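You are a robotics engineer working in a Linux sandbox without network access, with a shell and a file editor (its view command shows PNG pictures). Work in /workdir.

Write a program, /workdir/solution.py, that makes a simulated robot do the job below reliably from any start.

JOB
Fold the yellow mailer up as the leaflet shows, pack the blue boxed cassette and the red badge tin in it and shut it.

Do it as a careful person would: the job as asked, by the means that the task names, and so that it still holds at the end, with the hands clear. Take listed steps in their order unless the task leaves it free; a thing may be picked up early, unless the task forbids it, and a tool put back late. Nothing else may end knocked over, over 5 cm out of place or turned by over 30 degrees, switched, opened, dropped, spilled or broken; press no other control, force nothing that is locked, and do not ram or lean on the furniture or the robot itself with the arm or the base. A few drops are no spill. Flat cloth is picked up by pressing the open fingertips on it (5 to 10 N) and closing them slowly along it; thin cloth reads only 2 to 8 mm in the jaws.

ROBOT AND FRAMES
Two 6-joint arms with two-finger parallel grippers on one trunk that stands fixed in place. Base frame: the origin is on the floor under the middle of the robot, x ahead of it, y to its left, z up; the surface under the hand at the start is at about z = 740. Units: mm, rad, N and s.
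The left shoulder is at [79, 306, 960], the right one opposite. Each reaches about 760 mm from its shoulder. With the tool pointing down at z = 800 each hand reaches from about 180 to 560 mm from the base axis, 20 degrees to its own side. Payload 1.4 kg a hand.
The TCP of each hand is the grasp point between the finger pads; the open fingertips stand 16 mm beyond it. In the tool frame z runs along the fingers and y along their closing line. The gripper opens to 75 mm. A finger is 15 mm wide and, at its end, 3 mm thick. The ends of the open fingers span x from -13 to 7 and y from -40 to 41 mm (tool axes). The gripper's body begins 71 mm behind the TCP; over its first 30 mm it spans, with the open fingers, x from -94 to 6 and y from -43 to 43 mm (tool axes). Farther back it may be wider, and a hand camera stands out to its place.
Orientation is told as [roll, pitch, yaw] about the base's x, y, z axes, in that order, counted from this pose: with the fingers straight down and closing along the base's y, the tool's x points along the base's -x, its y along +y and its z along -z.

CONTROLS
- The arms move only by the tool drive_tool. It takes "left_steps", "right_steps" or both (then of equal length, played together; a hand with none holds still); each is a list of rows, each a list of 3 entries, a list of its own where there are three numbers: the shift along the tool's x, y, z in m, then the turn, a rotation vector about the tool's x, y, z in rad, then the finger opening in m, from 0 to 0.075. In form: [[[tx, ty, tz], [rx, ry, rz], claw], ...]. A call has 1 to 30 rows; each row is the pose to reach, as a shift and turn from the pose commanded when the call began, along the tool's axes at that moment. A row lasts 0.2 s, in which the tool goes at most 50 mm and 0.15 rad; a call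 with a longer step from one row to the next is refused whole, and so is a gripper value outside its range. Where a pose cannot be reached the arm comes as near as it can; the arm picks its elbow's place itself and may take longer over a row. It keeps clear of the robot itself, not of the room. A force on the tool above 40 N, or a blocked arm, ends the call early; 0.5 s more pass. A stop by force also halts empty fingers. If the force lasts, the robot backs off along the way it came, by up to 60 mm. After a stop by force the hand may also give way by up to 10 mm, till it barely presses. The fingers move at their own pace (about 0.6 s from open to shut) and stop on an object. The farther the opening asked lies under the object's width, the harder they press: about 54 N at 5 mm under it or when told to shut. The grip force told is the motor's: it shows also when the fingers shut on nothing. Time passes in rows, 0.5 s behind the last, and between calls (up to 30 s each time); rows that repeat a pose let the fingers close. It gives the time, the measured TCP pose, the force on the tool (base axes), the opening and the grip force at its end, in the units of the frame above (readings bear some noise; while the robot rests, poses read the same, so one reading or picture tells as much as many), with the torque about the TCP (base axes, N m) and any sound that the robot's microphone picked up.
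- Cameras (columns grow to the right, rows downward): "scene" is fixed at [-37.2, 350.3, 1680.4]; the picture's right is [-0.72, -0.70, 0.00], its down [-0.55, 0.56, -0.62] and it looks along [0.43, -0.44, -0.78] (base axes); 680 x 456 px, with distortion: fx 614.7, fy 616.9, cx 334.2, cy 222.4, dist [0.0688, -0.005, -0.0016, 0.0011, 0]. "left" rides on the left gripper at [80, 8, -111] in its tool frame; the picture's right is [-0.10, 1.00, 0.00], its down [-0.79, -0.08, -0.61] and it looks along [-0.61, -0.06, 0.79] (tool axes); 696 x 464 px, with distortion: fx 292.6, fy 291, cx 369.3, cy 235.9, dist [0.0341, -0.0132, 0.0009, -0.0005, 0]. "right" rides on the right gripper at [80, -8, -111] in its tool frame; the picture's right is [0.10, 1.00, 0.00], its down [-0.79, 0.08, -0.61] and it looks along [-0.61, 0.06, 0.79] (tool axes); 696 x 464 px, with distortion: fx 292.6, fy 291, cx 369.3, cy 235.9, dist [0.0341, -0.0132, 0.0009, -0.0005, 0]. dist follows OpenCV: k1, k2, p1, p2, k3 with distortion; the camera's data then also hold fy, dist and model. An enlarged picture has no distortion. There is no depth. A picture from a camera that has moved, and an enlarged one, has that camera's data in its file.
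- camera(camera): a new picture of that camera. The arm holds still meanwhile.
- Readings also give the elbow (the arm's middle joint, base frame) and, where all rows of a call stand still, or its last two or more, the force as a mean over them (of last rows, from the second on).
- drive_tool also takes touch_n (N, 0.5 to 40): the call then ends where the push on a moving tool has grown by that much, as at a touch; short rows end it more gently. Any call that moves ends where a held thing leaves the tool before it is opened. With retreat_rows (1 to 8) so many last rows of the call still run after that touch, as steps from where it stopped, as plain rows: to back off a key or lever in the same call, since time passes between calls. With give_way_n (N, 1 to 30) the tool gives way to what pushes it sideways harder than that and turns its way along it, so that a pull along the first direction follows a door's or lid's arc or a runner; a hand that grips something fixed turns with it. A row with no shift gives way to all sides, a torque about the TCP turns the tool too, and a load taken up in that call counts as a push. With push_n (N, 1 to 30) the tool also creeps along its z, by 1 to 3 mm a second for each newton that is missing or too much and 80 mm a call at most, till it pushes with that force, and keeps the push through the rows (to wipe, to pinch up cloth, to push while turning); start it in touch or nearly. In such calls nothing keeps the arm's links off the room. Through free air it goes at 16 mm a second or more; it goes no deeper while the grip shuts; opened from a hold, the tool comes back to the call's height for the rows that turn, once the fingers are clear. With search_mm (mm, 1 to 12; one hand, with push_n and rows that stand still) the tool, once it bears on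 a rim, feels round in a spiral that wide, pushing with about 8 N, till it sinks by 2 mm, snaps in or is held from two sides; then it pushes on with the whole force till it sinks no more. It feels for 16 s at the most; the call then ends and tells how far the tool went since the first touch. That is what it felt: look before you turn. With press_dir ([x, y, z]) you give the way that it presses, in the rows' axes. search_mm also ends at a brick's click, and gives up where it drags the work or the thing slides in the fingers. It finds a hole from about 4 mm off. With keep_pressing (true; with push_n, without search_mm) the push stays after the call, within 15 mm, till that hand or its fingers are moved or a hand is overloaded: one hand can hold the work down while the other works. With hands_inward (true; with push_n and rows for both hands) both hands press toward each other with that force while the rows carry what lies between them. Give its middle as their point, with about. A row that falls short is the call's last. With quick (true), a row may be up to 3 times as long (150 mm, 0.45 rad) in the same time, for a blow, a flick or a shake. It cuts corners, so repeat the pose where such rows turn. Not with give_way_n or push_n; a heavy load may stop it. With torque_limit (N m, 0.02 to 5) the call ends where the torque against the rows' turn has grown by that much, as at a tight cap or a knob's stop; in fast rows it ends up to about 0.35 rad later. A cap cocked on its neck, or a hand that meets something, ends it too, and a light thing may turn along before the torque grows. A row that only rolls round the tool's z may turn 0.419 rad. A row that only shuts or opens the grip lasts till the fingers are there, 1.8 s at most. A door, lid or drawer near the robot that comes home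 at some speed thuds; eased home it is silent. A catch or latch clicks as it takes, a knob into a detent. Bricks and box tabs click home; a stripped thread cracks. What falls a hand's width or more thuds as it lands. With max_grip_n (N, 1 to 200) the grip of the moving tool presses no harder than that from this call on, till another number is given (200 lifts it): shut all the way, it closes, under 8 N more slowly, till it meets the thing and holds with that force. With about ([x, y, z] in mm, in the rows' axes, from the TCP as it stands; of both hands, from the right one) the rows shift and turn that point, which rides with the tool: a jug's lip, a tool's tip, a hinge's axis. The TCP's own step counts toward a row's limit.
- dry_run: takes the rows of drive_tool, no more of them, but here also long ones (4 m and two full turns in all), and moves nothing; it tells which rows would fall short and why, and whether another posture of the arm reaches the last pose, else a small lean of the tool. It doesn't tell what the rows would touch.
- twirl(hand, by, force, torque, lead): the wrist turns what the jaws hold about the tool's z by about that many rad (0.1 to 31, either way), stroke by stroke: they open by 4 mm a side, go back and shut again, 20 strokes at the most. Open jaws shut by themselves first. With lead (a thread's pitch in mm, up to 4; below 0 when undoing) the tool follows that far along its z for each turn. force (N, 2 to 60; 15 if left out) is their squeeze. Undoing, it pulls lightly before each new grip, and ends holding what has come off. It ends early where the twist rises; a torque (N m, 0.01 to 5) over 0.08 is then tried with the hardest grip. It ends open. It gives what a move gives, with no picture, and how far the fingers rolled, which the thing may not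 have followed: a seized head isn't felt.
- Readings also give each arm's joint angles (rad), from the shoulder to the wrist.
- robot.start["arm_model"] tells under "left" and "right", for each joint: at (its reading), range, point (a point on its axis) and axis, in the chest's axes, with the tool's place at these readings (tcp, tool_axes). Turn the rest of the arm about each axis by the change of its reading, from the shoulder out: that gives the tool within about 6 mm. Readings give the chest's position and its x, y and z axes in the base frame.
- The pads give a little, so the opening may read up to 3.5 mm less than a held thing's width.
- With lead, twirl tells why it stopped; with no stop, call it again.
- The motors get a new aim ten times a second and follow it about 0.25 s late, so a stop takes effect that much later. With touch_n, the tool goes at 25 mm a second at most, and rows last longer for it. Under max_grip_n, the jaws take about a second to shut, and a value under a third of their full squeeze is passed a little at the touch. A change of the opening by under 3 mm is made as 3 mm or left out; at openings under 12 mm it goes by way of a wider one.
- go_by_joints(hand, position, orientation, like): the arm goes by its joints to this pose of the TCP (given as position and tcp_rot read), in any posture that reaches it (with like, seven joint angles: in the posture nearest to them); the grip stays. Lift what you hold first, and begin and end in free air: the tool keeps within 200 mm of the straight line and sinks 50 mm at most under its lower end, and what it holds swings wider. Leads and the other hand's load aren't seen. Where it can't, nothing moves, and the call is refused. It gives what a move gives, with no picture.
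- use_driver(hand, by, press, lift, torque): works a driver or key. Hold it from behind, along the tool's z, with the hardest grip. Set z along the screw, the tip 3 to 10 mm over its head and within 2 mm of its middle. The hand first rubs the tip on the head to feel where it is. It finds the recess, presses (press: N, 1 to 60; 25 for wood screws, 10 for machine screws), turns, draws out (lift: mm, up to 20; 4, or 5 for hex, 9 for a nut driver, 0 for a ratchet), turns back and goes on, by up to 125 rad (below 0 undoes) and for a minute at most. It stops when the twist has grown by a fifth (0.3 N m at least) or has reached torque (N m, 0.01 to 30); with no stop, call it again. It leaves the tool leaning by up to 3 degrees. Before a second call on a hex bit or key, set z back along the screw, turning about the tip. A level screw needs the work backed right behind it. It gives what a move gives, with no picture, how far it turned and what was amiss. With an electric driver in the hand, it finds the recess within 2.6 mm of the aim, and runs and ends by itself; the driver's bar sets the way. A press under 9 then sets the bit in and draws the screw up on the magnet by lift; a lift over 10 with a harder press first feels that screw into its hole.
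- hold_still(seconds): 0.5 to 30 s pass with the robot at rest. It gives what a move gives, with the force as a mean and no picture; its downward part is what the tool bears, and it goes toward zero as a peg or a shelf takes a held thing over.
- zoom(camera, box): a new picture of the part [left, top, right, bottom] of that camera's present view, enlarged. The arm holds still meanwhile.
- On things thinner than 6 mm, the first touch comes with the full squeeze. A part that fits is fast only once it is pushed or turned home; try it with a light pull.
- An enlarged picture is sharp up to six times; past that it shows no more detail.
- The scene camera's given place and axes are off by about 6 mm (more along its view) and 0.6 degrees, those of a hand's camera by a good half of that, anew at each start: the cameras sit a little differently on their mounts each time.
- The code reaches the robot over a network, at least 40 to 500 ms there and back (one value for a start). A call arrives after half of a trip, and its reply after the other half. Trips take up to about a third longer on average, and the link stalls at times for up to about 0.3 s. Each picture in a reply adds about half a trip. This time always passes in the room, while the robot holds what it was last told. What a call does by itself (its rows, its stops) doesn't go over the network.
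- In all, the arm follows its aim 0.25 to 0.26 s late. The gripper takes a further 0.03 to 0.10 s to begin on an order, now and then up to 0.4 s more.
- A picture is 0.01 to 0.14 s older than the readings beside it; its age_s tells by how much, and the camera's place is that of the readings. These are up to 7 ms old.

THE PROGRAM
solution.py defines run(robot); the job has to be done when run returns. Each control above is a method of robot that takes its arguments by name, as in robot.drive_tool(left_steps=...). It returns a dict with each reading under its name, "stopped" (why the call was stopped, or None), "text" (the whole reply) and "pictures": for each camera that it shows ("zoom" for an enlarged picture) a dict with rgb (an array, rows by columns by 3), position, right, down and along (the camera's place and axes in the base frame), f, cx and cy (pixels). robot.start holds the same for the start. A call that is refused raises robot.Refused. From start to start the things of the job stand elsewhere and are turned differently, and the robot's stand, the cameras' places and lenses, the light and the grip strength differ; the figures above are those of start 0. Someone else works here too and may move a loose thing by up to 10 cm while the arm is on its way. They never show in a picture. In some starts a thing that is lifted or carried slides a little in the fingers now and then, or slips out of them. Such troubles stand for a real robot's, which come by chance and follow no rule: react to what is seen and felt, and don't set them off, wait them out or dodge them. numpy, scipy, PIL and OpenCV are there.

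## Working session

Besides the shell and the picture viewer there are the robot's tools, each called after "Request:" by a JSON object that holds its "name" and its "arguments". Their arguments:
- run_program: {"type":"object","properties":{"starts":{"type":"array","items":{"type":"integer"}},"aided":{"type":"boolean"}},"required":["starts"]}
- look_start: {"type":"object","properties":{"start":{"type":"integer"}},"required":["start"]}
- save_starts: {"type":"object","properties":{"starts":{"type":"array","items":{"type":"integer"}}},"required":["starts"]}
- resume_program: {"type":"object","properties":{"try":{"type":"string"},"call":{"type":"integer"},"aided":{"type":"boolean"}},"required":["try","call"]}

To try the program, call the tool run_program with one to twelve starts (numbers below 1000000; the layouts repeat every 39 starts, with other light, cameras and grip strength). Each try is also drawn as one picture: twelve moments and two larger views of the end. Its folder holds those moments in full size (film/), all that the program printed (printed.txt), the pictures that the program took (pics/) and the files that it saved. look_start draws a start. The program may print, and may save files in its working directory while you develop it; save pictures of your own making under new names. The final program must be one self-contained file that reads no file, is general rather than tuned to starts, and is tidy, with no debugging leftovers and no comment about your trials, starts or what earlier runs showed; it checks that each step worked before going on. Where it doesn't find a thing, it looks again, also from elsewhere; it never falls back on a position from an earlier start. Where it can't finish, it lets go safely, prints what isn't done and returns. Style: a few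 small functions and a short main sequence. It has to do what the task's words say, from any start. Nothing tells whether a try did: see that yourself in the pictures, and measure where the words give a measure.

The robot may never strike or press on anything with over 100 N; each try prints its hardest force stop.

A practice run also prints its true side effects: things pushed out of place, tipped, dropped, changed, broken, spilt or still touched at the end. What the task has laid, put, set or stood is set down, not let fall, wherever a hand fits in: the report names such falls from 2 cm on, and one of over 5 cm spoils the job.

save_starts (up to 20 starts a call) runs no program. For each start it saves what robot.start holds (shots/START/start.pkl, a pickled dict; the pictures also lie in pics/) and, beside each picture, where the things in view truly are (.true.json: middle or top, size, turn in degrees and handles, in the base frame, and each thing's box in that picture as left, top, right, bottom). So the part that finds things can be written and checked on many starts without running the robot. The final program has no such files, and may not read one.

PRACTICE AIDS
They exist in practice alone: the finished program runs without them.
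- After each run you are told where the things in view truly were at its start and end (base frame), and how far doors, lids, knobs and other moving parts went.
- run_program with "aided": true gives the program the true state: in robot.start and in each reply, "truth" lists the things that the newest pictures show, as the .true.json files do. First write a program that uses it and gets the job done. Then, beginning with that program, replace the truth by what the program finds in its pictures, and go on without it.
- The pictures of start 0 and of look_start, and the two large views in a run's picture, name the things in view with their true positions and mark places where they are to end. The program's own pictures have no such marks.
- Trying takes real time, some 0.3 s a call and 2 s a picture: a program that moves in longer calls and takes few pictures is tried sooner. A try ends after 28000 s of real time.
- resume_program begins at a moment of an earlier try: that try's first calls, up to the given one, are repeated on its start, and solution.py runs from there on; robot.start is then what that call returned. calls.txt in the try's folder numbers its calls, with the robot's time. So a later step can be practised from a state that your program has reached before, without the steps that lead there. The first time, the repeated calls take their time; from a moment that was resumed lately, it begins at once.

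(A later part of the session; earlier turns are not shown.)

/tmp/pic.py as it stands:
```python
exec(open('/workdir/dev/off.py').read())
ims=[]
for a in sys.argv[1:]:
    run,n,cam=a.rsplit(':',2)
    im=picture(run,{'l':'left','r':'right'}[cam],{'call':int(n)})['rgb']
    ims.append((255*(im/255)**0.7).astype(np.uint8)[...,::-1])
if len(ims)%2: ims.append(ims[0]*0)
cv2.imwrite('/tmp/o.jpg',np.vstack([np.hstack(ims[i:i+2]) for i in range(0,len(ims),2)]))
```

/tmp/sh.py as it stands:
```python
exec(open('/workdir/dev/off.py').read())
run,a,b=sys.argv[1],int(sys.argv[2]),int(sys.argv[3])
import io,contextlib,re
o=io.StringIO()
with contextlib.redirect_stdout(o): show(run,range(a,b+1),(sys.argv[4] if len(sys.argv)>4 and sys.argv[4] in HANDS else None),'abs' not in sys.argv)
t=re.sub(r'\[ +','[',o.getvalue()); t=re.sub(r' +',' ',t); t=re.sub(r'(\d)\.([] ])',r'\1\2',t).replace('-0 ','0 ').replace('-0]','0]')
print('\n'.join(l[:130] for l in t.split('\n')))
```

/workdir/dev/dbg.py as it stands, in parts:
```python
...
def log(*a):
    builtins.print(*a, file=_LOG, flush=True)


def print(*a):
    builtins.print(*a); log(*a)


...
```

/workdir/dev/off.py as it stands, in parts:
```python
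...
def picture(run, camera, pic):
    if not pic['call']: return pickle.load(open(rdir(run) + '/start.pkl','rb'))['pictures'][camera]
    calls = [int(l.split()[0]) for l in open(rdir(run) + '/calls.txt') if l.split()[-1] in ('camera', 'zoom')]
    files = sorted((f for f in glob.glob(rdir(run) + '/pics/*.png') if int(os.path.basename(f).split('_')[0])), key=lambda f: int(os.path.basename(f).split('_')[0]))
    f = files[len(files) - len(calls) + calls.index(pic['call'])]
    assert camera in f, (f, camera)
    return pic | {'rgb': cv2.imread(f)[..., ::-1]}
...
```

```bash
cd /workdir && python3 /tmp/pic.py 069:50:562:l 069:50:566:l 069:50:571:l 069:50:572:r; python3 - <<'E'
exec(open('/workdir/dev/off.py').read())
for run,calls in (('069:50',[(461,'right'),(528,'right'),(533,'left'),(562,'left'),(564,'left'),(566,'left'),(572,'right')]),('069:46',[(605,'left')])):
  for n,c in calls:
    try: p=picture(run,c,{'call':n})
    except Exception as e: print(n,e); continue
    print(n,p.keys())
    break
E
cat dev/off.py | head -50
```

```text
461 dict_keys(['call', 'rgb'])
605 dict_keys(['call', 'rgb'])
"""offline helpers: exec the dev modules, load a start"""
import pickle, sys, glob, os
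for f in ('a_geom','b_vision','c_rig','d_fold','e_pack','f_main'):
    exec(compile(open(f'/workdir/dev/{f}.py').read(), f, 'exec'))
_src = open('/workdir/dev/dbg.py').read()
exec(_src[:_src.index('class Spy')].replace("open('log.txt', 'a') if __name__ != '__main__' else None", 'None').replace('def print(', 'def _print('))
def trace(*a): pass
def watch(*a, **k): pass
def truly(*a): pass
def load(k): return pickle.load(open(f'/workdir/shots/{k}/start.pkl','rb'))
def rdir(run):
    a, b = run.split(':') if ':' in run else (run, None)
    return sorted(glob.glob(f'/workdir/runs/{a}_start{b}' if b else f'/workdir/runs/{a}*'))[-1]
def moves(run): return loads(rdir(run) + '/moves.pkl')
def jacobian(ch,q):
    links=ch.links(q); now=links[-1]@ch.tool
    axes=np.array([t[:3,:3]@a for t,a in zip(links,ch.axes)])
    arms=now[:3,3]-np.array([carry(t,p) for t,p in zip(links,ch.points)])
    return np.hstack([np.cross(axes,arms)/1000,axes]).T
_ST = {}
def states(run):
    if run not in _ST: _ST[run] = {n: (w, r) for n, w, r in loads(rdir(run) + '/states.pkl')}
    return _ST[run]
def blank(run): return World(pickle.load(open(rdir(run) + '/start.pkl','rb')))
def world(run,n):
    W=blank(run); W.__dict__.update(states(run)[n][0]); return W
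def show(run,calls,hand=None,local=True):
    for m in moves(run):
        if m['n'] in calls:
            W=world(run,m['n']-1)
            B=inv(W.box()@turn(Z,-90*np.round(W.x[2]/90))) if local else shift(z=-740)
            for h in ([hand] if hand else m['moved']):
                P=B@W.tool(h,m['joints'][h]); A=B@W.tool(h,m['command'][h]); g=m['raw'][h+'_finger_gap']/2
                print(m['n'],h[0],'tips',carry(P,[(1.5,-g,TIP),(1.5,g,TIP)]).ravel().round(),'lead',(carry(A,(0,0,TIP))-carry(P,(0,0,TIP))).round(),rotvec(A@inv(P)).round(),'F',np.round(m['raw'][h+'_ft_force']),m['opts'].get('push_n',''),m['out'] or '')
def picture(run, camera, pic):
    if not pic['call']: return pickle.load(open(rdir(run) + '/start.pkl','rb'))['pictures'][camera]
    calls = [int(l.split()[0]) for l in open(rdir(run) + '/calls.txt') if l.split()[-1] in ('camera', 'zoom')]
    files = sorted((f for f in glob.glob(rdir(run) + '/pics/*.png') if int(os.path.basename(f).split('_')[0])), key=lambda f: int(os.path.basename(f).split('_')[0]))
    f = files[len(files) - len(calls) + calls.index(pic['call'])]
    assert camera in f, (f, camera)
    return pic | {'rgb': cv2.imread(f)[..., ::-1]}
def looks(run): return loads(rdir(run) + '/looks.pkl')
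def fitdata(run, look):
    if isinstance(look, int): look = [l for l in looks(run) if l[0] == look][-1]
    n, before, args, x, ok = look
    W = blank(run); W.__dict__.update(copy.deepcopy(before)); truth = {}
    for a in args: truth.update(a[1].get('truth', {}))
    return W, [W.masked(View(c, picture(run, c, p), j, g)) for c, p, j, g in args], truth
```

View /tmp/o.jpg

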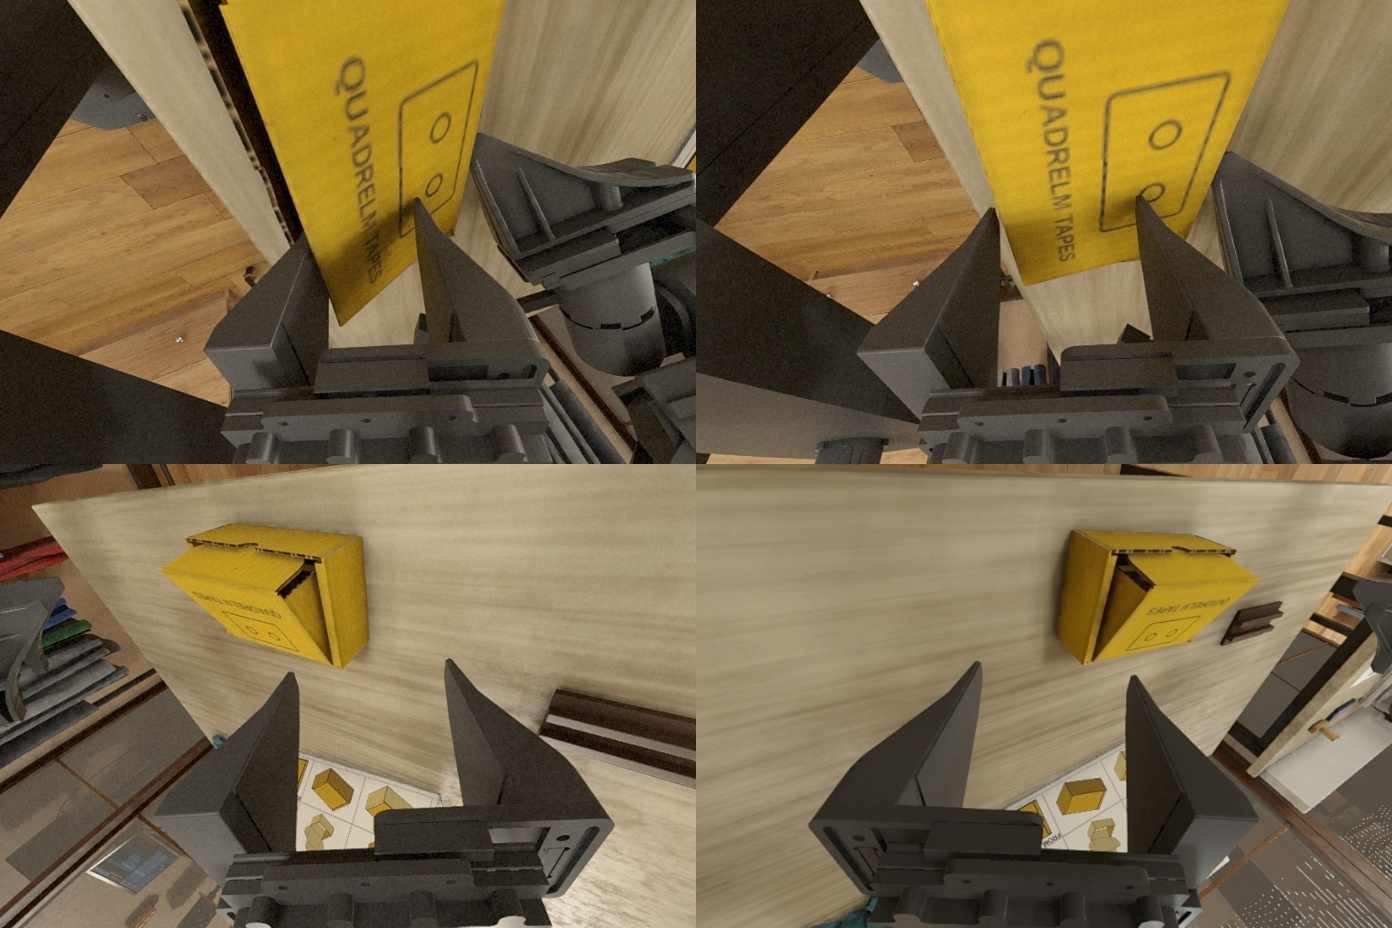

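```bash
cd /workdir && cat > /tmp/co.py <<'E'
import re,glob,numpy as np,sys
for d in sorted(sum([glob.glob(f'/workdir/runs/{r}_start*') for r in sys.argv[1:]],[])):
    L=open(d+'/log.txt').read().split('\n')
    for i,l in enumerate(L):
        if 'packed? cassette' in l and 'flat' in l:
            v=[float(x) for x in re.findall(r'-?\d+\.?\d*',l.split('flat')[1])]
            k=next(m for m in L[i:] if ' look ' in m)
            b=[float(x) for x in re.findall(r'-?\d+\.?\d*',k.split('box')[1])[:6]]
            k0=[m for m in L[:i] if ' look ' in m][-1]
            b0=[float(x) for x in re.findall(r'-?\d+\.?\d*',k0.split('box')[1])[:6]]
            c=[float(x) for x in re.findall(r'-?\d+\.?\d*',[m for m in L[:i] if 'closer cassette' in m][-1].split('cassette')[1])]
            s=[float(x) for x in re.findall(r'-?\d+\.?\d*',[m for m in L[:i] if 'seek cassette' in m][-1].split('cassette')[1])]
            sh=[m for m in L[i:] if 'shut l' in m]
            tb=np.array(b[:3])-b[3:6]
            print(d[-11:],'true off',(np.array(v[3:5])-tb[:2]).round(),'yaw',round(v[6]-tb[2]),'est off',(np.array(v[:2])-b[:2]).round(),'box err',b0[3:5],'seek',round(s[2]-s[5]),'closer err',np.round([c[1]-c[4],c[2]-c[5]]),'at',c[4:6],'box turned',b[2]-b0[2], re.findall(r'lid=\S+',sh[0]) if sh else '')
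E
python3 /tmp/co.py 06[0-9] 05[5-9]; python3 /tmp/sh.py 069:52 602 631 left | cut -c1-120 | head -34;  ./lg 069:52 | grep -E "tuck" | cut -c1-160 | head; sed -n '/^def find_thing/,/^$/p' dev/b_vision.py
```

```text
062_start10 true off [10.  6.] yaw 3 est off [ 9. -3.] box err [-1.0, 10.0] seek 14 closer err [-16.  16.] at [530.0, 365.0] box turned -4.0 
062_start15 true off [14.  6.] yaw 1 est off [13. -2.] box err [5.0, 4.0] seek 1 closer err [2. 5.] at [392.0, 268.0] box turned 0.0 ['lid=81']
062_start19 true off [14.  3.] yaw 2 est off [12. -4.] box err [-1.0, -5.0] seek -6 closer err [ 3. -3.] at [422.0, 346.0] box turned 0.0 
/062_start2 true off [14.  4.] yaw 2 est off [14. -3.] box err [3.0, 6.0] seek 6 closer err [-4. 10.] at [451.0, 380.0] box turned -1.0 
/062_start3 true off [17. -1.] yaw 1 est off [ 18. -11.] box err [-3.0, 4.0] seek 7 closer err [-12.   7.] at [410.0, 371.0] box turned -1.0 
/062_start5 true off [16.  7.] yaw 0 est off [14. -1.] box err [-1.0, 8.0] seek 5 closer err [-8.  9.] at [447.0, 256.0] box turned 0.0 ['lid=81']
/063_start2 true off [13.  1.] yaw 0 est off [12. -8.] box err [5.0, 7.0] seek 8 closer err [-4. 11.] at [451.0, 380.0] box turned 0.0 ['lid=21']
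/063_start7 true off [12.  6.] yaw 2 est off [12. -7.] box err [5.0, 10.0] seek 15 closer err [-12.  15.] at [552.0, 429.0] box turned -3.0 []
064_start11 true off [10.  2.] yaw 0 est off [10. -6.] box err [15.0, 10.0] seek 15 closer err [ 2. 15.] at [484.0, 333.0] box turned -1.0 ['lid=92']
064_start16 true off [14. -2.] yaw 1 est off [ 13. -10.] box err [3.0, -7.0] seek -5 closer err [ 6. -6.] at [453.0, 312.0] box turned 0.0 ['lid=91']
064_start18 true off [18.  0.] yaw 0 est off [18. -6.] box err [9.0, -1.0] seek 0 closer err [8. 2.] at [413.0, 271.0] box turned 0.0 ['lid=91']
/064_start2 true off [12.  2.] yaw 0 est off [13. -7.] box err [3.0, 8.0] seek 8 closer err [-6.  9.] at [451.0, 380.0] box turned 0.0 ['lid=91']
602 l tips [98 -2 241 119 -23 262] lead [5 -1 3] [1 -1 -1] F [-6 7 -3] 
603 l tips [117 -16 223 138 -37 243] lead [6 -2 2] [0 -1 0] F [-7 7 -2] 
604 l tips [125 -20 226 146 -41 247] lead [1 0 -2] [1 0 0] F [-8 7 -3] 
605 l tips [124 -19 225 145 -40 245] lead [0 0 -1] [0 0 0] F [0 -3 3] 
606 l tips [115 -18 212 134 -40 232] lead [-4 0 -3] [0 1 0] F [7 -5 3] 
607 l tips [102 -19 210 122 -40 231] lead [-8 1 -7] [0 2 0] F [6 -6 5] 
608 l tips [82 -17 193 102 -39 214] lead [-3 0 0] [0 1 0] F [4 -4 1] 
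609 l tips [73 -17 186 93 -39 206] lead [0 -1 2] [-1 0 0] F [6 -7 1] 
610 l tips [67 -17 177 87 -39 197] lead [1 -1 3] [-1 -1 0] F [6 -7 0] 
611 l tips [58 -18 177 85 -40 201] lead [-2 -1 1] [0 1 0] F [-2 4 -3] 
612 l tips [45 -18 175 80 -40 201] lead [-2 -1 -3] [0 1 0] F [-4 9 -1] 
613 l tips [33 -18 166 76 -39 194] lead [-1 0 -2] [0 1 0] F [-6 7 -1] 
614 l tips [34 -19 161 81 -34 184] lead [-3 0 -2] [0 1 0] F [-6 6 -2] 
615 l tips [35 -18 157 86 -29 174] lead [-3 1 -2] [0 1 1] F [-8 8 -2] 
616 l tips [33 -17 153 90 -22 164] lead [-2 0 -2] [0 1 0] F [-8 9 -2] 
617 l tips [32 -18 152 80 -21 158] lead [-2 0 -2] [0 1 0] F [-7 7 -2] 
618 l tips [30 -17 149 69 -18 153] lead [-2 0 -2] [0 1 0] F [-9 9 -2] 
619 l tips [17 -15 143 57 -15 145] lead [-1 -3 3] [-1 0 0] F [7 -5 1] 
620 l tips [5 -19 144 48 -19 145] lead [-1 -2 3] [-1 0 0] F [9 -8 2] 
621 l tips [-7 -17 139 35 -17 140] lead [0 -3 3] [-1 0 0] F [8 -9 1] 
622 l tips [-20 -17 133 26 -17 133] lead [1 -3 4] [-1 0 0] F [8 -8 1] 
623 l tips [-26 -19 126 20 -20 128] lead [2 -2 3] [0 -1 1] F [7 -8 0] 
624 l tips [-30 -19 119 15 -20 123] lead [2 -1 2] [0 -1 1] F [7 -7 0] 
625 l tips [-35 -17 108 10 -18 115] lead [3 -1 3] [0 -1 0] F [6 -6 0] 
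626 l tips [-36 -18 101 9 -18 110] lead [2 -1 2] [0 -1 1] F [5 -5 -1] 
627 l tips [-39 -18 93 5 -19 103] lead [3 -1 2] [0 -1 1] F [6 -6 0] 
628 l tips [-40 -18 84 4 -19 96] lead [2 0 2] [-1 -1 1] F [5 -6 -1] 
629 l tips [-40 -17 77 4 -17 89] lead [1 -1 2] [0 -1 0] F [4 -6 -2] 
630 l tips [-42 -19 70 2 -19 83] lead [2 0 2] [0 -1 0] F [4 -4 0] 

[229] look r [93] 0s box [374 -82 183] err [-5 10 1] tuck 10/9
[243] look r [92] 0s box [371 -91 183] err [-3 8 0] tuck 29/30
[263] bent r tips [-25 -4 30 -25 -4 30] lead [11 5 0] F [-4 -8 6] gap 0.0 back=153 lid=-55 tuck=16 beR=-54 beL=-54
[269] look lr [92] 0s box [375 -95 183] err [2 10 0] back 86/87 lid -28/-29 tuck 24/22 beR -15/-28! beL -27/-28
[641] look lr [82] 2s box [378 7 -93] err [1 7 1] lid -26 tuck 26 winL 98/79! topL 90/82! innL 91/97!
[680] PROBLEM the lid does not come down tuck_in:1551 < lower_lid:1556 < shut_lid:1580 t=1246.0
[689] look lr [81] 0s box [348 12 -97] err [1 6 1] lid 7 tuck 78/79 topL 90/83!
[737] cupped l tips [-41 -18 69 1 -18 83] lead [1 -3 -3] F [-2 3 8] gap 43.7 lid=71 tuck=126 topL=83
[739] low l tips [-65 -22 66 5 -21 70] lead [-13 4 -4] F [-4 5 4] gap 70.4 lid=83 tuck=96 topL=83
[741] shut l tips [-65 -22 59 5 -21 63] lead [-13 3 3] F [-1 0 14] gap 70.2 lid=91 tuck=88 topL=83
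def find_thing(world, view, name, height=TABLE):
    """The best match of a thing's outline with a patch of its colour: overlap, how it lies, and its frame."""
    pose, best = world.camera(view), (0, None, None)
    mask = cv2.morphologyEx(view.coloured[name].astype(np.uint8), cv2.MORPH_CLOSE, np.ones((7, 7), np.uint8))
    for contour in cv2.findContours(mask, cv2.RETR_EXTERNAL, cv2.CHAIN_APPROX_SIMPLE)[0]:
        patch = cv2.convexHull(contour).astype(np.float32)
        ray = pose[:3, :3] @ np.r_[(patch.mean((0, 1)) - view.centre) / view.focal, 1]
        for posture, shape in SHAPES[name].items():
            guess = pose[:3, 3] + ray * (height + shape[:, 2].mean() - pose[2, 3]) / min(ray[2], -0.01)
            if cv2.contourArea(contour) < 60 or not (170 < guess[0] < 720 and abs(guess[1]) < 750):
                continue
Traceback (most recent call last):
  File "/tmp/co.py", line 14, in <module>
    tb=np.array(b[:3])-b[3:6]
       ~~~~~~~~~~~~~~~^~~~~~~
ValueError: operands could not be broadcast together with shapes (3,) (0,) 
```

```bash
cd /workdir && sed -i 's/            tb=np.array(b\[:3\])-b\[3:6\]/            if len(b)<6: continue\n            tb=np.array(b[:3])-b[3:6]/' /tmp/co.py && python3 /tmp/co.py 064 069 | tail -n 20; sed -n '/^SHAPES/,/^$/p;/^def find_thing/,$p' dev/b_vision.py | tail -n 45; sed -n '/^PANELS/,/^NAMES/p' dev/a_geom.py
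```

```text
064_start16 true off [14. -2.] yaw 1 est off [ 13. -10.] box err [3.0, -7.0] seek -5 closer err [ 6. -6.] at [453.0, 312.0] box turned 0.0 ['lid=91']
064_start18 true off [18.  0.] yaw 0 est off [18. -6.] box err [9.0, -1.0] seek 0 closer err [8. 2.] at [413.0, 271.0] box turned 0.0 ['lid=91']
/064_start2 true off [12.  2.] yaw 0 est off [13. -7.] box err [3.0, 8.0] seek 8 closer err [-6.  9.] at [451.0, 380.0] box turned 0.0 ['lid=91']
064_start40 true off [11.  2.] yaw 2 est off [14. -5.] box err [-8.0, 6.0] seek 6 closer err [-13.   8.] at [346.0, 243.0] box turned 0.0 ['lid=91']
064_start42 true off [12. -1.] yaw 0 est off [13. -9.] box err [-5.0, 1.0] seek 2 closer err [-12.   6.] at [410.0, 371.0] box turned 0.0 ['lid=91']
064_start43 true off [12.  1.] yaw 0 est off [11. -8.] box err [3.0, -6.0] seek -8 closer err [ 6. -5.] at [406.0, 311.0] box turned 0.0 ['lid=91']
064_start49 true off [17.  5.] yaw 0 est off [18. -6.] box err [-1.0, 11.0] seek 16 closer err [-14.  19.] at [530.0, 365.0] box turned -2.0 ['lid=92']
064_start53 true off [12.  0.] yaw 0 est off [12. -6.] box err [8.0, 5.0] seek 4 closer err [1. 7.] at [457.0, 252.0] box turned -1.0 ['lid=92']
064_start58 true off [16.  3.] yaw 0 est off [12. -6.] box err [-1.0, -6.0] seek -8 closer err [ 5. -7.] at [422.0, 346.0] box turned 0.0 ['lid=92']
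/064_start7 true off [13.  8.] yaw -1 est off [13. -4.] box err [4.0, 9.0] seek 15 closer err [-12.  16.] at [552.0, 429.0] box turned -4.0 ['lid=38']
069_start44 true off [14.  0.] yaw 1 est off [13. -7.] box err [-0.0, 6.0] seek 9 closer err [-8. 11.] at [447.0, 256.0] box turned 0.0 ['lid=91']
069_start45 true off [ 8. 13.] yaw 10 est off [8. 7.] box err [2.0, -3.0] seek -5 closer err [ 4. -3.] at [520.0, 282.0] box turned -8.0 
069_start46 true off [13.  5.] yaw 3 est off [14. -5.] box err [4.0, 8.0] seek 14 closer err [-12.  15.] at [552.0, 429.0] box turned -3.0 ['lid=91']
069_start47 true off [11. -1.] yaw 0 est off [12. -6.] box err [3.0, 8.0] seek 9 closer err [-3. 13.] at [392.0, 234.0] box turned 0.0 ['lid=91']
069_start50 true off [13. 11.] yaw 1 est off [11.  4.] box err [14.0, 10.0] seek 11 closer err [0. 5.] at [484.0, 333.0] box turned 0.0 ['lid=79']
069_start51 true off [13. -1.] yaw 2 est off [14. -8.] box err [-6.0, 2.0] seek 4 closer err [-15.   5.] at [390.0, 349.0] box turned 0.0 ['lid=91']
069_start52 true off [17. -1.] yaw 0 est off [18. -6.] box err [1.0, 9.0] seek 9 closer err [-8. 13.] at [438.0, 248.0] box turned 0.0 ['lid=-27']
069_start54 true off [14. -2.] yaw 0 est off [14. -7.] box err [3.0, 3.0] seek 7 closer err [1. 6.] at [392.0, 268.0] box turned 0.0 ['lid=91']
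069_start56 true off [12.  1.] yaw 1 est off [10. -9.] box err [10.0, 6.0] seek 10 closer err [ 2. 10.] at [420.0, 410.0] box turned 0.0 ['lid=91']
069_start78 true off [14. 10.] yaw 4 est off [12.  7.] box err [6.0, -3.0] seek -4 closer err [  5. -12.] at [447.0, 196.0] box turned 0.0 ['lid=91']
SHAPES = {'tin': {'flat': np.array([(*polar(25, a), z) for a in range(0, 360, 15) for z in (1, 18)])},
          'cassette': {'upright': block((-8.5, 8.5), (-54.5, 54.5), (17, 78)),
                       'flat': block((-35, 35), (-54.5, 54.5), (0, 17))}}

def find_thing(world, view, name, height=TABLE):
    """The best match of a thing's outline with a patch of its colour: overlap, how it lies, and its frame."""
    pose, best = world.camera(view), (0, None, None)
    mask = cv2.morphologyEx(view.coloured[name].astype(np.uint8), cv2.MORPH_CLOSE, np.ones((7, 7), np.uint8))
    for contour in cv2.findContours(mask, cv2.RETR_EXTERNAL, cv2.CHAIN_APPROX_SIMPLE)[0]:
        patch = cv2.convexHull(contour).astype(np.float32)
        ray = pose[:3, :3] @ np.r_[(patch.mean((0, 1)) - view.centre) / view.focal, 1]
        for posture, shape in SHAPES[name].items():
            guess = pose[:3, 3] + ray * (height + shape[:, 2].mean() - pose[2, 3]) / min(ray[2], -0.01)
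            if cv2.contourArea(contour) < 60 or not (170 < guess[0] < 720 and abs(guess[1]) < 750):
                continue

            def mismatch(p):
                pixels = view.project(pose, carry(shift(p[0], p[1], height) @ turn(Z, p[2]), shape))
                outline = cv2.convexHull(pixels.astype(np.float32))
                common = cv2.intersectConvexConvex(outline, patch)[0]
                return -common / (cv2.contourArea(outline) + cv2.contourArea(patch) - common)
            first = np.array(min(((*guess[:2], yaw) for yaw in range(-90, 90, 15)), key=mismatch))
            fit = minimize(mismatch, first, method='Nelder-Mead', tol=0.05,
                           options={'initial_simplex': first + 8 * np.eye(4, 3, -1)})
            if -fit.fun > best[0]:
                best = -fit.fun, posture, shift(*fit.x[:2], height) @ turn(Z, fit.x[2] if name == 'cassette' else 0)
    return best
PANELS = die_cut()
NAMES = list(PANELS)
```

```bash
cd /workdir && cat dev/b_vision.py | sed -n 1,365p
```

```text
# ---------------------------------------------------------------- pictures

class View:
    """A picture, its lens, and where the robot says that it was taken."""

    def __init__(self, camera, picture, joints, gaps):
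        self.camera, self.joints, self.gaps = camera, joints, gaps
        self.told = frame(np.transpose([picture[k] for k in ('right', 'down', 'along')]), picture['position'])
        self.focal = np.array([picture['f'], picture.get('fy') or picture['f']])
        self.centre = np.array([picture['cx'], picture['cy']])
        self.dist = np.array(picture['dist'] if 'dist' in picture else np.zeros(5), float)
        self.rgb = cv2.GaussianBlur(picture['rgb'].astype(np.float32), (0, 0), 0.7)
        self.size = np.array(self.rgb.shape[1::-1])
        red, green, blue = np.moveaxis(self.rgb, 2, 0)
        self.coloured = {'tin': (red - green > 0.27 * (red + green + 30)) & (green - blue < 0.25 * (red - green)),
                         'cassette': blue - np.maximum(red, green) > 0.25 * (blue + 15)}
        self.glow = green - blue
        self.yellow = self.glow / (green + blue + 15)

    def project(self, pose, points):
        """Pixels of points; those behind or far beside the camera land outside the picture."""
        p = carry(inv(pose), points)
        x, y = np.moveaxis(np.clip(p[..., :2] / np.maximum(p[..., 2:], 1e-3), -2, 2), -1, 0)
        k1, k2, p1, p2, k3 = self.dist
        r2 = np.minimum(x * x + y * y, 3)
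        gain = 1 + r2 * (k1 + r2 * (k2 + r2 * k3))
        return self.centre + self.focal * np.stack([x * gain + 2 * p1 * x * y + p2 * (r2 + 2 * x * x),
                                                    y * gain + 2 * p2 * x * y + p1 * (r2 + 2 * y * y)], -1)

    def shows(self, pixels, margin=3):
        return ((pixels > margin) & (pixels < self.size - 1 - margin)).all(-1)


def sample(image, pixels):
    return map_coordinates(image, [pixels[..., 1], pixels[..., 0]], order=1, mode='nearest')


def hidden_by_card(frames, eye, points, owner):
    hidden = np.zeros(len(points), bool)
    for k, t in enumerate(frames.values()):
        start, ends = carry(inv(t), eye), carry(inv(t), points)
        with np.errstate(divide='ignore', invalid='ignore'):
            part = start[2] / (start[2] - ends[:, 2])
            hit = start + part[:, None] * (ends - start)
            ahead = (part > 0) & ((1 - part) * np.linalg.norm(ends - start, axis=1) > 2)
        hidden |= ahead & (panel_at(hit) == k) & (owner != k)
    return hidden


def visible_edges(frames, eye):
    """Samples on the edges that bound the card as seen from eye: flat points, normals, panels."""
    side = np.array([np.sign(carry(inv(t), eye)[2]) for t in frames.values()])
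    crease = EDGE_BEYOND >= 0
    keep = ~crease | (side[EDGE_OWNER] != side[EDGE_BEYOND])
    points = EDGE_POINTS + HALF_CARD * (side[EDGE_OWNER, None] * Z + 0.7 * crease[:, None] * EDGE_NORMALS)
    stack = np.array(list(frames.values()))[EDGE_OWNER]
    world = place(stack, points)
    facing = abs(np.sum(stack[:, :3, 2] * (world - eye), 1)) / np.linalg.norm(world - eye, axis=1)
    keep &= (facing > 0.12) & ~hidden_by_card(frames, eye, place(stack, points - 2 * EDGE_NORMALS), EDGE_OWNER)
    keep &= ~hidden_by_card(frames, eye, world, EDGE_OWNER)
    return points[keep], EDGE_NORMALS[keep], EDGE_OWNER[keep]


def place(stack, points):
    return np.einsum('nij,nj->ni', stack[:, :3, :3], points) + stack[:, :3, 3]


def edge_strength(view, pixels, normals, steps):
    """How much the card seems to end at each of so many steps along the normals (0 to about 1)."""
    line = pixels[:, None] + normals[:, None] * np.arange(steps[0] - 2, steps[-1] + 2.1, 0.5)[:, None]
    yellow, glow = sample(view.yellow, line), sample(view.glow, line)
    drop = (glow[:, 3:-5] - glow[:, 5:-3]) / (glow[:, :-8].clip(0) + 10)
    drop = np.maximum(drop, -0.6 * drop) + yellow[:, 3:-5] - yellow[:, 5:-3]
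    return drop * np.clip((yellow[:, :-8] - 0.3) / 0.15, 0, 1)


def find_edges(view, pixels, normals, reach):
    """Offsets along the normals to the card's edges within reach, and which of them were found."""
    steps = np.arange(-np.ceil(reach.max()), np.ceil(reach.max()) + 0.1, 0.5)
    strength = edge_strength(view, pixels, normals, steps)
    best = np.argmax(np.minimum(strength, 0.35 + 0.2 * strength) * np.clip(1 - 0.5 * (steps / reach[:, None]) ** 2, 0, 1), 1)
    best = np.clip(best, 1, len(steps) - 2)
    a, b, c = (strength[np.arange(len(best)), best + i] for i in (-1, 0, 1))
    offsets = steps[best] + 0.5 * np.clip(0.5 * (a - c) / np.minimum(a - 2 * b + c, -1e-6), -1, 1)
    return offsets, (b > 0.06) & (abs(offsets) < reach)


# ---------------------------------------------------------------- what is known of the scene

# The range and the step in which a crease's angle is sought.
SCANS = {'front': (-4, 105, 3), 'back': (-3, 105, 1.5), 'lid': (-50, 95, 2), 'tuck': (-30, 100, 4), 'wing': (-12, 120, 4),
         'front ear': (-36, 115, 4), 'back ear': (-36, 115, 4), 'outer': (0, 95, 3), 'top': (0, 100, 10), 'inner': (-40, 110, 4)}


class World:
    """Mean and covariance of the mailer's pose and folds, the joints' errors and the cameras' errors."""

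    BOX, FOLDS, SCENE = slice(0, 3), slice(3, 19), slice(43, 49)
    OFFSETS = {'left': slice(19, 25), 'right': slice(31, 37)}
    MOUNTS = {'left': slice(25, 31), 'right': slice(37, 43), 'scene': SCENE}
    JITTER = np.array([1.0, 1.0, 1.0, 0.3, 0.3, 0.3])
    WANDER = np.array([0.06, 0.05, 0.05, 0.12, 0.12, 0.12])

    def __init__(self, start):
        self.chains = {h: Chain(start['arm_model'][h], np.array(start['chest position'])) for h in self.OFFSETS}
        self.lens = {h: inv(read_pose(start, h)) @ View(h, start['pictures'][h], None, None).told for h in self.chains}
        arm = [0.8, 0.6, 0.6, 1.8, 1.8, 1.8, 3, 3, 3.5, 0.35, 0.35, 0.35]
        self.x, self.seen, self.unsure, self.locked = np.zeros(49), np.zeros(16), set(), set()
        self.cov = np.diag(np.r_[15, 15, 4, [0.2] * 16, arm, arm, 5, 5, 8, 0.6, 0.6, 0.6] ** 2)

    def box(self, x=None):
        x = self.x if x is None else x
        return shift(x[0], x[1], TABLE + HALF_CARD) @ turn(Z, x[2])

    def panels(self, x=None):
        return folded(self.box(x), (self.x if x is None else x)[self.FOLDS])

    def angle(self, name):
        return self.x[2 + NAMES.index(name)]

    def doubt(self, index, spread, value=None):
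        """Something may have changed by about spread, or is now near value."""
        self.cov[index, index] += np.square(spread)
        if value is not None:
            self.x[index] = value

    def expect(self, name, angle, spread):
        """A crease should now stand near an angle. With a wide spread, it is sought if it is not seen there."""
        if name not in self.locked:
            self.doubt(2 + NAMES.index(name), spread, angle)
            self.unsure |= {name} if spread >= 6 else set()

    def lock(self, *names):
        """These creases are now held square."""
        for name in names:
            index = 2 + NAMES.index(name)
            self.cov[index], self.cov[:, index] = 0, 0
            self.doubt(index, 1.2, 90)
            self.seen[index - 3] = 90
        self.locked |= set(names)
        self.unsure -= self.locked

    def drift(self):
        """Between two looks, bent creases creep and the arms' errors change."""
        for index, name in enumerate(NAMES[1:], 3):
            self.doubt(index, 0 if name in self.locked else 2 if abs(self.x[index]) > 4 else 0.3)
        for offsets in self.OFFSETS.values():
            self.doubt(np.r_[offsets], self.WANDER)

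    def tool(self, hand, joints, x=None):
        """Where a tool truly is at these readings."""
        return self.chains[hand].pose(joints + (self.x if x is None else x)[self.OFFSETS[hand]])

    def camera(self, view, x=None):
        x = self.x if x is None else x
        mount = twist(x[self.MOUNTS[view.camera]])
        if view.camera == 'scene':
            return view.told @ mount
        return self.tool(view.camera, view.joints[view.camera], x) @ self.lens[view.camera] @ mount

    def masked(self, view):
        """Marks where in a picture the hands and forearms are, and where there is neither they nor card."""
        mask = np.zeros(view.size[::-1], np.uint8)
        pose = self.camera(view)
        for hand, chain in self.chains.items():
            tool = self.tool(hand, view.joints[hand])
            pieces = [carry(tool, p) for p in hand_hulls(view.gaps[hand])[:4 if hand == view.camera else 6]]
            if hand != view.camera:
                joints = [carry(t, p) for t, p in zip(chain.links(view.joints[hand]), chain.points)]
                ball = 45 * np.r_[np.eye(3), -np.eye(3)]
                pieces += [np.r_[a + ball, b + ball] for a, b in zip(joints[1:4], joints[2:5])]
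            for piece in pieces:
                piece = np.concatenate([piece + part * (piece[:, None] - piece) for part in (0.25, 0.5)]).reshape(-1, 3)
                piece = piece[carry(inv(pose), piece)[:, 2] > 15]
                if len(piece):
                    cv2.fillConvexPoly(mask, cv2.convexHull(view.project(pose, piece).astype(np.int32)), 1)
        view.mask = cv2.dilate(mask, np.ones((9, 9), np.uint8))
        view.bare = cv2.erode(((view.yellow < 0.3) & (view.mask == 0)).astype(np.uint8), np.ones((5, 5), np.uint8))
        return view

    def covered(self, view, x):
        """Where in a picture card should be, and is."""
        cover = np.zeros(view.size[::-1], np.uint8)
        for name, t in self.panels(x).items():
            cv2.fillPoly(cover, [view.project(view.pose, carry(t, OUTLINES[name])).astype(np.int32)], 1)
        return cover * (view.yellow > 0.3)

    def edges(self, view, x):
        """Visible edge samples: flat points, their panels, their pixels and their normals there."""
        frames, pose = self.panels(x), view.pose
        points, normals, owner = visible_edges(frames, pose[:3, 3])
        stack = np.array(list(frames.values()))[owner]
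        pixels, out, along = (view.project(pose, place(stack, points + d))
                              for d in (0, normals / 2, np.cross(Z, normals) / 2))
        across = (along - pixels) @ [[0, 1], [-1, 0]]
        across *= (np.sign(np.sum(across * (out - pixels), 1)) / (np.linalg.norm(across, axis=1) + 1e-9))[:, None]
        keep = view.shows(pixels) & (sample(view.mask, pixels) == 0)
        return points[keep], owner[keep], pixels[keep], across[keep]

    def slopes(self, view, x, points, owner):
        """How the pixels of these samples move with the state and with the picture's own jitter."""
        frames, pose = self.panels(x), view.pose
        world = place(np.array(list(frames.values()))[owner], points)
        pixels = view.project(pose, world)
        jac = np.zeros((len(points), 2, len(x) + 6))
        for i in range(19):
            nudged = np.array(list(self.panels(x + 0.1 * (np.arange(len(x)) == i)).values()))
            jac[..., i] = (view.project(pose, place(nudged[owner], points)) - pixels) / 0.1
        for i in range(6):
            jac[..., len(x) + i] = (view.project(pose @ twist(0.1 * np.eye(6)[i]), world) - pixels) / 0.1
        before = inv(self.camera(view, x))
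        for i in np.r_[self.MOUNTS[view.camera], self.OFFSETS.get(view.camera, slice(0))]:
            move = before @ self.camera(view, x + 0.1 * (np.arange(len(x)) == i))
            jac[..., i] = jac[..., len(x):] @ np.r_[move[:3, 3], rotvec(move)] / 0.1
        return jac

    def fit(self, views):
        """Corrects the state by the card's edges in these pictures. Gives the samples found and sought, by panel."""
        n = len(self.x)
        prior = np.r_[self.x, np.zeros(6 * len(views))]
        cov = np.diag(np.r_[np.zeros(n), np.tile(self.JITTER, len(views)) ** 2])
        cov[:n, :n] = self.cov
        state, stiffness = prior.copy(), np.linalg.inv(cov)
        for narrowing in (1, 1, 0.7, 0.5, 0.3, 0.2, 0.1, 0.05, 0, 0):
            samples = []
            for k, view in enumerate(views):
                own = slice(n + 6 * k, n + 6 * k + 6)
                view.pose = self.camera(view, state[:n]) @ twist(state[own])
                points, owner, pixels, across = self.edges(view, state[:n])
                if not len(points):
                    continue
                slope = np.einsum('ni,nij->nj', across, self.slopes(view, state[:n], points, owner))
                jac = np.zeros((len(points), len(state)))
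                jac[:, :n], jac[:, own] = slope[:, :n], slope[:, n:]
                scale = np.linalg.norm(slope[:, n:n + 2], axis=1)
                reach = np.clip(3 * narrowing * np.sqrt(np.sum(jac @ cov * jac, 1)), 2 + scale, 50)
                offset, hit = find_edges(view, pixels, across, reach)
                faint = sample(self.covered(view, state[:n]), pixels + 3 * across) > 0
                samples.append((jac, offset, reach, 1 + scale, owner, hit, faint))
            if not samples:
                return np.zeros((len(NAMES), 2))
            jac, offset, reach, noise, owner, hit, faint = map(np.concatenate, zip(*samples))
            step = np.zeros(len(state))
            for tolerance in (1, 0.5, 0.3, 0.3, 0.3):
                weight = hit / (1 + ((offset - jac @ step) / (tolerance * reach)) ** 2) ** 2
                weight /= noise ** 2 + (0.5 * reach * (narrowing > 0)) ** 2
                information = stiffness + jac.T * weight @ jac
                step = np.linalg.solve(information, jac.T * weight @ offset - stiffness @ (state - prior))
            state += step
        self.x, self.cov = state[:n], np.linalg.inv(information)[:n, :n]
        good = hit & (abs(offset - jac @ step) < 0.7 * noise)
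        return np.transpose([np.bincount(owner, w, len(NAMES)) for w in (good, np.where(faint & ~good, 0.4, 1))])

    def likeness(self, view, x):
        """How well a picture bears out a state: edges count for it, blank edges and faces that are not yellow against."""
        _, _, pixels, across = self.edges(view, x)
        strength = edge_strength(view, pixels, across, (-2, 2)).max(1) if len(pixels) else np.zeros(0)
        faces = view.project(view.pose, place(np.array(list(self.panels(x).values()))[CARD_OWNER], CARD_POINTS))
        return np.sum(np.clip(strength / 0.12, 0, 1) - 0.5) - 1.5 * sample(view.bare, faces[view.shows(faces)]).sum()

    def scan(self, views, name, expected):
        """The angle of a crease that the pictures bear out best, if that is clearly not the present one."""
        index = 2 + NAMES.index(name)
        angles = np.r_[self.x[index], np.arange(*SCANS[name if isinstance(name, str) else name[0]])]
        scores = [sum(self.likeness(v, np.where(np.arange(len(self.x)) == index, a, self.x)) for v in views) for a in angles]
        return angles[np.argmax(scores - np.minimum(abs(angles - expected) / 8, 4) + 3 * (angles == angles[0]))]

    def adjust(self, views):
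        """Fits the pictures, trying other angles for doubtful creases whose edges are missing. Gives the share found."""
        guess, cov = self.x.copy(), self.cov.copy()
        counts = self.fit(views)
        changed = False
        for index, name in enumerate(NAMES[1:], 3):
            good, total = counts[BRANCHES[name]].sum(0)
            if name in self.unsure and good < 0.8 * total and counts[:, 0].sum() > 0.5 * counts[:, 1].sum():
                angle = self.scan(views, name, guess[index])
                if abs(angle - self.x[index]) > 4:
                    guess[index], self.x[index], changed = angle, angle, True
        if changed:
            self.x, self.cov = guess, cov
            counts = self.fit(views)
        return counts[:, 0].sum() / max(counts[:, 1].sum(), 60)

    def locate(self, views):
        """Finds the mailer in pictures: as expected, else folded as when last seen, else farther off."""
        self.drift()
        prior, cov, results = self.x.copy(), self.cov.copy(), []
        self.shares = []
        guesses = [prior[self.FOLDS]] + ([self.seen] if abs(self.seen - prior[self.FOLDS]).max() > 12 else [])
        for reach, folds in [(reach, folds) for reach in (0, 120) for folds in guesses]:
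            self.x, self.cov = prior.copy(), cov.copy()
            self.x[self.FOLDS] = folds
            if reach:
                self.search(views, reach, 40)
            share = self.adjust(views)
            if share > 0.6:
                results.append((sum(self.likeness(v, self.x) for v in views) - 6 * len(results), self.x, self.cov))
            self.shares.append(round(100 * share))
            if share > 0.8:
                break
        _, self.x, self.cov = max(results, key=lambda result: result[0], default=(0, prior, cov))
        if results:
            self.seen, self.unsure = self.x[self.FOLDS].copy(), set()
        return bool(results)

    def search(self, views, reach, turned):
        """Seeks the mailer's place within reach (mm, degrees) by where the pictures are yellow."""
        frames = folded(shift(z=TABLE + HALF_CARD), self.x[self.FOLDS])
        points = place(np.array(list(frames.values()))[CARD_OWNER], CARD_POINTS)
        maps = []
        for view in views:
            pose = self.camera(view)
            votes = np.where(view.yellow > 0.3, 1.0, -1.0) * (view.mask == 0)
            votes[[0, -1]] = votes[:, [0, -1]] = 0
            maps.append((view, pose, cv2.blur(votes, (5, 5))))
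        best = self.x[:3]
        for spans, steps in (((reach, reach, turned), (20, 20, 10)), ((20, 20, 10), (5, 5, 2.5))):
            xs, ys, yaws = (b + np.arange(-(a // s), a // s + 1) * s for b, a, s in zip(best, spans, steps))
            places = np.array([(x, y, 0) for x in xs for y in ys])
            scores = np.array([sum(sample(votes, view.project(pose, places[:, None] + carry(turn(Z, yaw), points))).sum(1)
                                   for view, pose, votes in maps) for yaw in yaws])
            i, k = np.unravel_index(scores.argmax(), scores.shape)
            best = np.r_[places[k, :2], yaws[i]]
        self.cov[:3], self.cov[:, :3] = 0, 0
        self.doubt(np.arange(3), (10, 10, 3), best)

    def fit_fingertips(self, view):
        """Corrects a hand camera's mount by where it sees the open fingertips. Tells whether it saw both."""
        tips = np.array([(6.5, s * (view.gaps[view.camera] / 2 + 1.5), 15.3) for s in (-1, 1)])
        mount = self.MOUNTS[view.camera]

        def pixels(x):
            return view.project(self.lens[view.camera] @ twist(x[mount]), tips).ravel()
        seen = [fingertip(view, guess) for guess in pixels(self.x).reshape(2, 2)]
        if any(p is None for p in seen):
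            return False
        return self.correct(pixels, np.ravel(seen), 0.7)

    def touched(self, hand, joints, gap, height):
        """Corrects an arm's errors by the height at which its fingertips bear on something."""
        ends = np.concatenate([finger[:4] for finger in hand_hulls(gap)[:2]])
        self.correct(lambda x: carry(self.tool(hand, joints, x), ends)[:, 2].min(keepdims=True), height, 0.8)

    def correct(self, predict, seen, noise):
        """Takes in a measurement unless it is implausible."""
        now = predict(self.x)
        jac = np.transpose([(predict(self.x + 0.1 * e) - now) / 0.1 for e in np.eye(len(self.x))])
        error, spread = seen - now, jac @ self.cov @ jac.T + noise ** 2 * np.eye(len(now))
        if error @ np.linalg.solve(spread, error) > 25:
            return False
        gain = self.cov @ jac.T @ np.linalg.inv(spread)
        self.x, self.cov = self.x + gain @ error, self.cov - gain @ jac @ self.cov
        return True


def fingertip(view, guess):
    """The apex of the dark finger that points up the picture near guess, or None."""
    u, v = np.round(guess).astype(int) - 30
    patch = cv2.resize(view.rgb[v:v + 70, u:u + 60, 0], None, fx=4, fy=4, interpolation=cv2.INTER_CUBIC)
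    ground, finger = np.median(patch[:60]), np.percentile(patch[-30:], 8)
    _, labels = cv2.connectedComponents((patch < (ground + finger) / 2).astype(np.uint8))
    blob = labels == np.bincount(labels[-1][labels[-1] > 0], minlength=2).argmax()
    rows, columns = np.nonzero(blob)
```

```bash
cd /workdir && cat > /tmp/rs.py <<'E'
import re,glob,numpy as np,sys
for d in sorted(sum([glob.glob(f'/workdir/runs/{r}_start*') for r in sys.argv[1:]],[])):
    L=open(d+'/log.txt').read().split('\n')
    out=None
    for l in L:
        m=re.match(r'\[\d+\] (over|ironed|raised|bent|squeezed|pressed \d) (\w) tips \[(.*?)\]',l)
        if not m: continue
        k,h=m.group(1),m.group(2); t=[float(x) for x in m.group(3).split()]
        g=lambda n:(re.findall(n+h.upper()+r'=(\S+)',l) or ['-'])[0]
        if k=='over':
            if out: print(out)
            out=f'{d[-11:]} {h} over z{t[2]:.0f} o{g("out")} i{g("inn")}'
        elif out and k=='ironed': out+=f' | iron y{abs(t[1]):.0f} z{t[2]:.0f} o{g("out")} t{g("top")} i{g("inn")} fe{g("fe")} be{g("be")}'
        elif out and k in('bent','raised'): out+=f' | {k[0]} t{g("top")} i{g("inn")}'
        elif out and k=='squeezed': out+=f' | sq t{g("top")} i{g("inn")}'
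        elif out and k.startswith('pressed'): out+=f' | {k[-1]}'; print(out); out=None
    if out: print(out)
E
python3 /tmp/rs.py 064 069 | sed 's/_start/:/' | cut -c1-130
```

```text
064:11 r over z84 o90 i47 | iron y34 z45 o91 t99 i- fe95 be96 | r t65 i44 | b t79 i55 | sq t76 i104 | 2
064:11 l over z81 o90 i31 | iron y36 z46 o91 t99 i26 fe- be94 | r t58 i26 | b t94 i- | sq t74 i106 | 2
064:16 r over z80 o90 i34 | iron y35 z47 o91 t99 i22 fe- be- | r t58 i24 | b t94 i33 | sq t75 i105 | 2
064:16 l over z83 o90 i30 | iron y35 z44 o91 t99 i26 fe95 be95 | r t58 i26 | b t94 i- | sq t74 i106 | 2
064:18 r over z81 o90 i47 | iron y30 z46 o91 t97 i17 fe96 be100 | r t63 i25 | b t96 i- | sq t78 i102 | 2
064:18 l over z82 o83 i59 | iron y31 z43 o91 t99 i45 fe- be95 | r t58 i46 | b t79 i57 | sq t74 i106 | 2
/064:2 r over z78 o91 i27 | iron y34 z50 o92 t83 i22 fe106 be106 | r t50 i25 | b t88 i- | sq t76 i104 | 2
/064:2 l over z95 o82 i- | iron y24 z48 o91 t98 i- fe95 be95 | r t58 i- | b t74 i59 | sq t74 i106 | 2
064:39 r over z81 o90 i45 | iron y34 z48 o91 t99 i33 fe- be96 | r t58 i- | b t85 i50 | sq t78 i102 | 2
064:39 l over z83 o90 i31 | iron y27 z42 o91 t98 i19 fe98 be97 | r t62 i26 | b t91 i- | sq t74 i106 | 2
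064:40 r over z78 o90 i55 | iron y36 z48 o91 t99 i- fe- be- | r t58 i45 | b t79 i57 | sq t72 i108 | 2
064:40 l over z82 o89 i32 | iron y30 z46 o91 t99 i25 fe96 be96 | r t61 i26 | b t95 i- | sq t75 i105 | 2
064:42 r over z79 o90 i47 | iron y37 z45 o91 t99 i23 fe- be- | r t58 i31 | b t89 i- | sq t73 i107 | 2
064:42 l over z81 o90 i35 | iron y36 z47 o91 t99 i24 fe- be96 | r t61 i24 | b t95 i35 | sq t79 i101 | 2
064:43 r over z85 o90 i27 | iron y32 z47 o91 t98 i23 fe- be97 | r t58 i24 | b t93 i33 | sq t75 i106 | 2
064:43 l over z82 o90 i29 | iron y33 z45 o91 t98 i26 fe96 be96 | r t58 i26 | b t91 i- | sq t73 i107 | 2
064:49 r over z86 o90 i- | iron y37 z46 o91 t98 i13 fe- be101 | r t58 i26 | b t93 i- | sq t73 i107 | 2
064:49 l over z81 o86 i54 | iron y34 z47 o91 t99 i- fe- be94 | r t58 i- | b t75 i60 | sq t77 i103 | 2
064:53 r over z78 o90 i44 | iron y34 z46 o91 t98 i32 fe- be- | r t58 i33 | b t87 i47 | sq t73 i107 | 2
064:53 l over z81 o90 i27 | iron y30 z46 o91 t99 i21 fe97 be97 | r t66 i22 | b t96 i32 | sq t76 i104 | 2
064:58 r over z80 o90 i28 | iron y36 z46 o91 t98 i24 fe- be96 | r t58 i24 | b t91 i33 | sq t74 i106 | 2
064:58 l over z80 o91 i45 | iron y37 z44 o91 t99 i18 fe97 be97 | r t59 i25 | b t95 i- | sq t79 i102 | 2
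/064:7 r over z84 o90 i- | iron y36 z47 o91 t98 i- fe- be96 | r t58 i- | b t78 i56 | sq t73 i107 | 2
/064:7 l over z80 o90 i33 | iron y35 z47 o91 t99 i30 fe94 be95 | r t58 i30 | b t90 i- | sq t72 i108 | 2
069:41 r over z86 o83 i48 | iron y33 z52 o92 t70 i34 fe122 be104 | r t40 i47 | b t59 i72 | sq t58 i121 | 0
069:41 r over z80 o- i70 | iron y37 z58 o68 t35 i82 fe159 be157 | r t38 i70 | b t50 i86 | sq t62 i118 | 0
069:41 r over z79 o- i70 | iron y38 z50 o70 t31 i86 fe160 be160 | r t38 i70 | b t- i86 | sq t70 i110 | 0
069:41 r over z79 o- i70 | iron y37 z50 o69 t32 i85 fe160 be160 | r t40 i70 | b t- i81 | sq t71 i109 | 0
069:41 r over z79 o- i70 | iron y37 z51 o69 t31 i86 fe161 be160 | r t40 i70 | b t55 i81 | sq t72 i109 | 0
069:44 r over z77 o90 i24 | iron y72 z1 o59 t1 i24 fe- be-
069:44 r over z80 o86 i24 | iron y61 z1 o56 t1 i24 fe- be-
069:44 r over z79 o78 i24 | iron y58 z1 o54 t1 i24 fe- be- | r t6 i32 | b t72 i45 | sq t75 i105 | 2
069:44 l over z81 o90 i31 | iron y29 z46 o91 t98 i25 fe96 be95 | r t61 i26 | b t93 i35 | sq t73 i107 | 2
069:45 r over z77 o90 i45 | iron y37 z45 o91 t98 i32 fe- be96 | r t58 i34 | b t86 i45 | sq t73 i107 | 2
069:45 l over z82 o90 i34 | iron y32 z45 o91 t99 i24 fe97 be97 | r t59 i25 | b t92 i35 | sq t76 i104 | 2
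069:46 r over z85 o90 i- | iron y36 z47 o91 t98 i- fe- be- | r t58 i- | b t79 i54 | sq t73 i107 | 2
069:46 l over z81 o90 i32 | iron y36 z45 o91 t99 i25 fe96 be97 | r t58 i26 | b t94 i35 | sq t74 i106 | 2
069:47 r over z77 o90 i46 | iron y35 z47 o91 t98 i36 fe- be95 | r t58 i- | b t83 i48 | sq t72 i108 | 2
069:47 l over z82 o90 i28 | iron y27 z46 o91 t99 i24 fe97 be97 | r t61 i25 | b t93 i34 | sq t74 i106 | 2
069:48 r over z84 o90 i- | iron y34 z46 o91 t98 i- fe- be- | r t57 i- | b t79 i57 | sq t72 i108 | 2
069:48 l over z80 o90 i31 | iron y35 z44 o91 t99 i24 fe96 be96 | r t58 i24 | b t94 i35 | sq t77 i103 | 2
069:50 r over z73 o90 i24 | iron y40 z44 o91 t98 i18 fe- be98 | r t58 i24 | b t91 i33 | sq t79 i101 | 2
069:50 l over z81 o90 i34 | iron y35 z46 o91 t99 i24 fe- be96 | r t58 i24 | b t95 i34 | sq t74 i106 | 2
069:51 r over z85 o90 i- | iron y37 z46 o91 t99 i21 fe97 be- | r t58 i29 | b t91 i- | sq t75 i105 | 2
069:51 l over z80 o90 i- | iron y36 z46 o91 t99 i26 fe95 be95 | r t58 i26 | b t92 i- | sq t72 i102
069:51 l over z79 o- i- | iron y37 z49 o68 t38 i79 fe153 be154 | r t52 i- | b t76 i65 | sq t79 i90
069:51 l over z80 o- i- | iron y38 z50 o68 t37 i80 fe150 be153 | r t52 i- | b t75 i65 | sq t74 i106 | 2
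069:52 r over z83 o89 i50 | iron y38 z48 o91 t98 i- fe- be95 | r t58 i- | b t79 i56 | sq t79 i102 | 2
069:52 l over z81 o90 i31 | iron y29 z46 o91 t98 i24 fe97 be97 | r t60 i25 | b t94 i35 | sq t73 i107 | 2
069:54 r over z79 o90 i- | iron y36 z49 o91 t98 i- fe- be- | r t58 i- | b t81 i54 | sq t75 i105 | 2
069:54 l over z82 o90 i34 | iron y30 z44 o91 t98 i22 fe97 be97 | r t58 i27 | b t91 i- | sq t71 i109 | 2
069:56 r over z80 o90 i- | iron y35 z46 o91 t98 i24 fe- be96 | r t58 i25 | b t92 i34 | sq t79 i102 | 2
069:56 l over z81 o90 i34 | iron y33 z46 o91 t99 i23 fe97 be97 | r t58 i24 | b t95 i34 | sq t75 i105 | 2
069:78 r over z78 o91 i- | iron y32 z48 o91 t89 i17 fe112 be98 | r t57 i24 | b t90 i- | sq t74 i106 | 2
069:78 l over z82 o90 i27 | iron y29 z42 o91 t98 i21 fe97 be- | r t64 i24 | b t93 i34 | sq t74 i106 | 2
```

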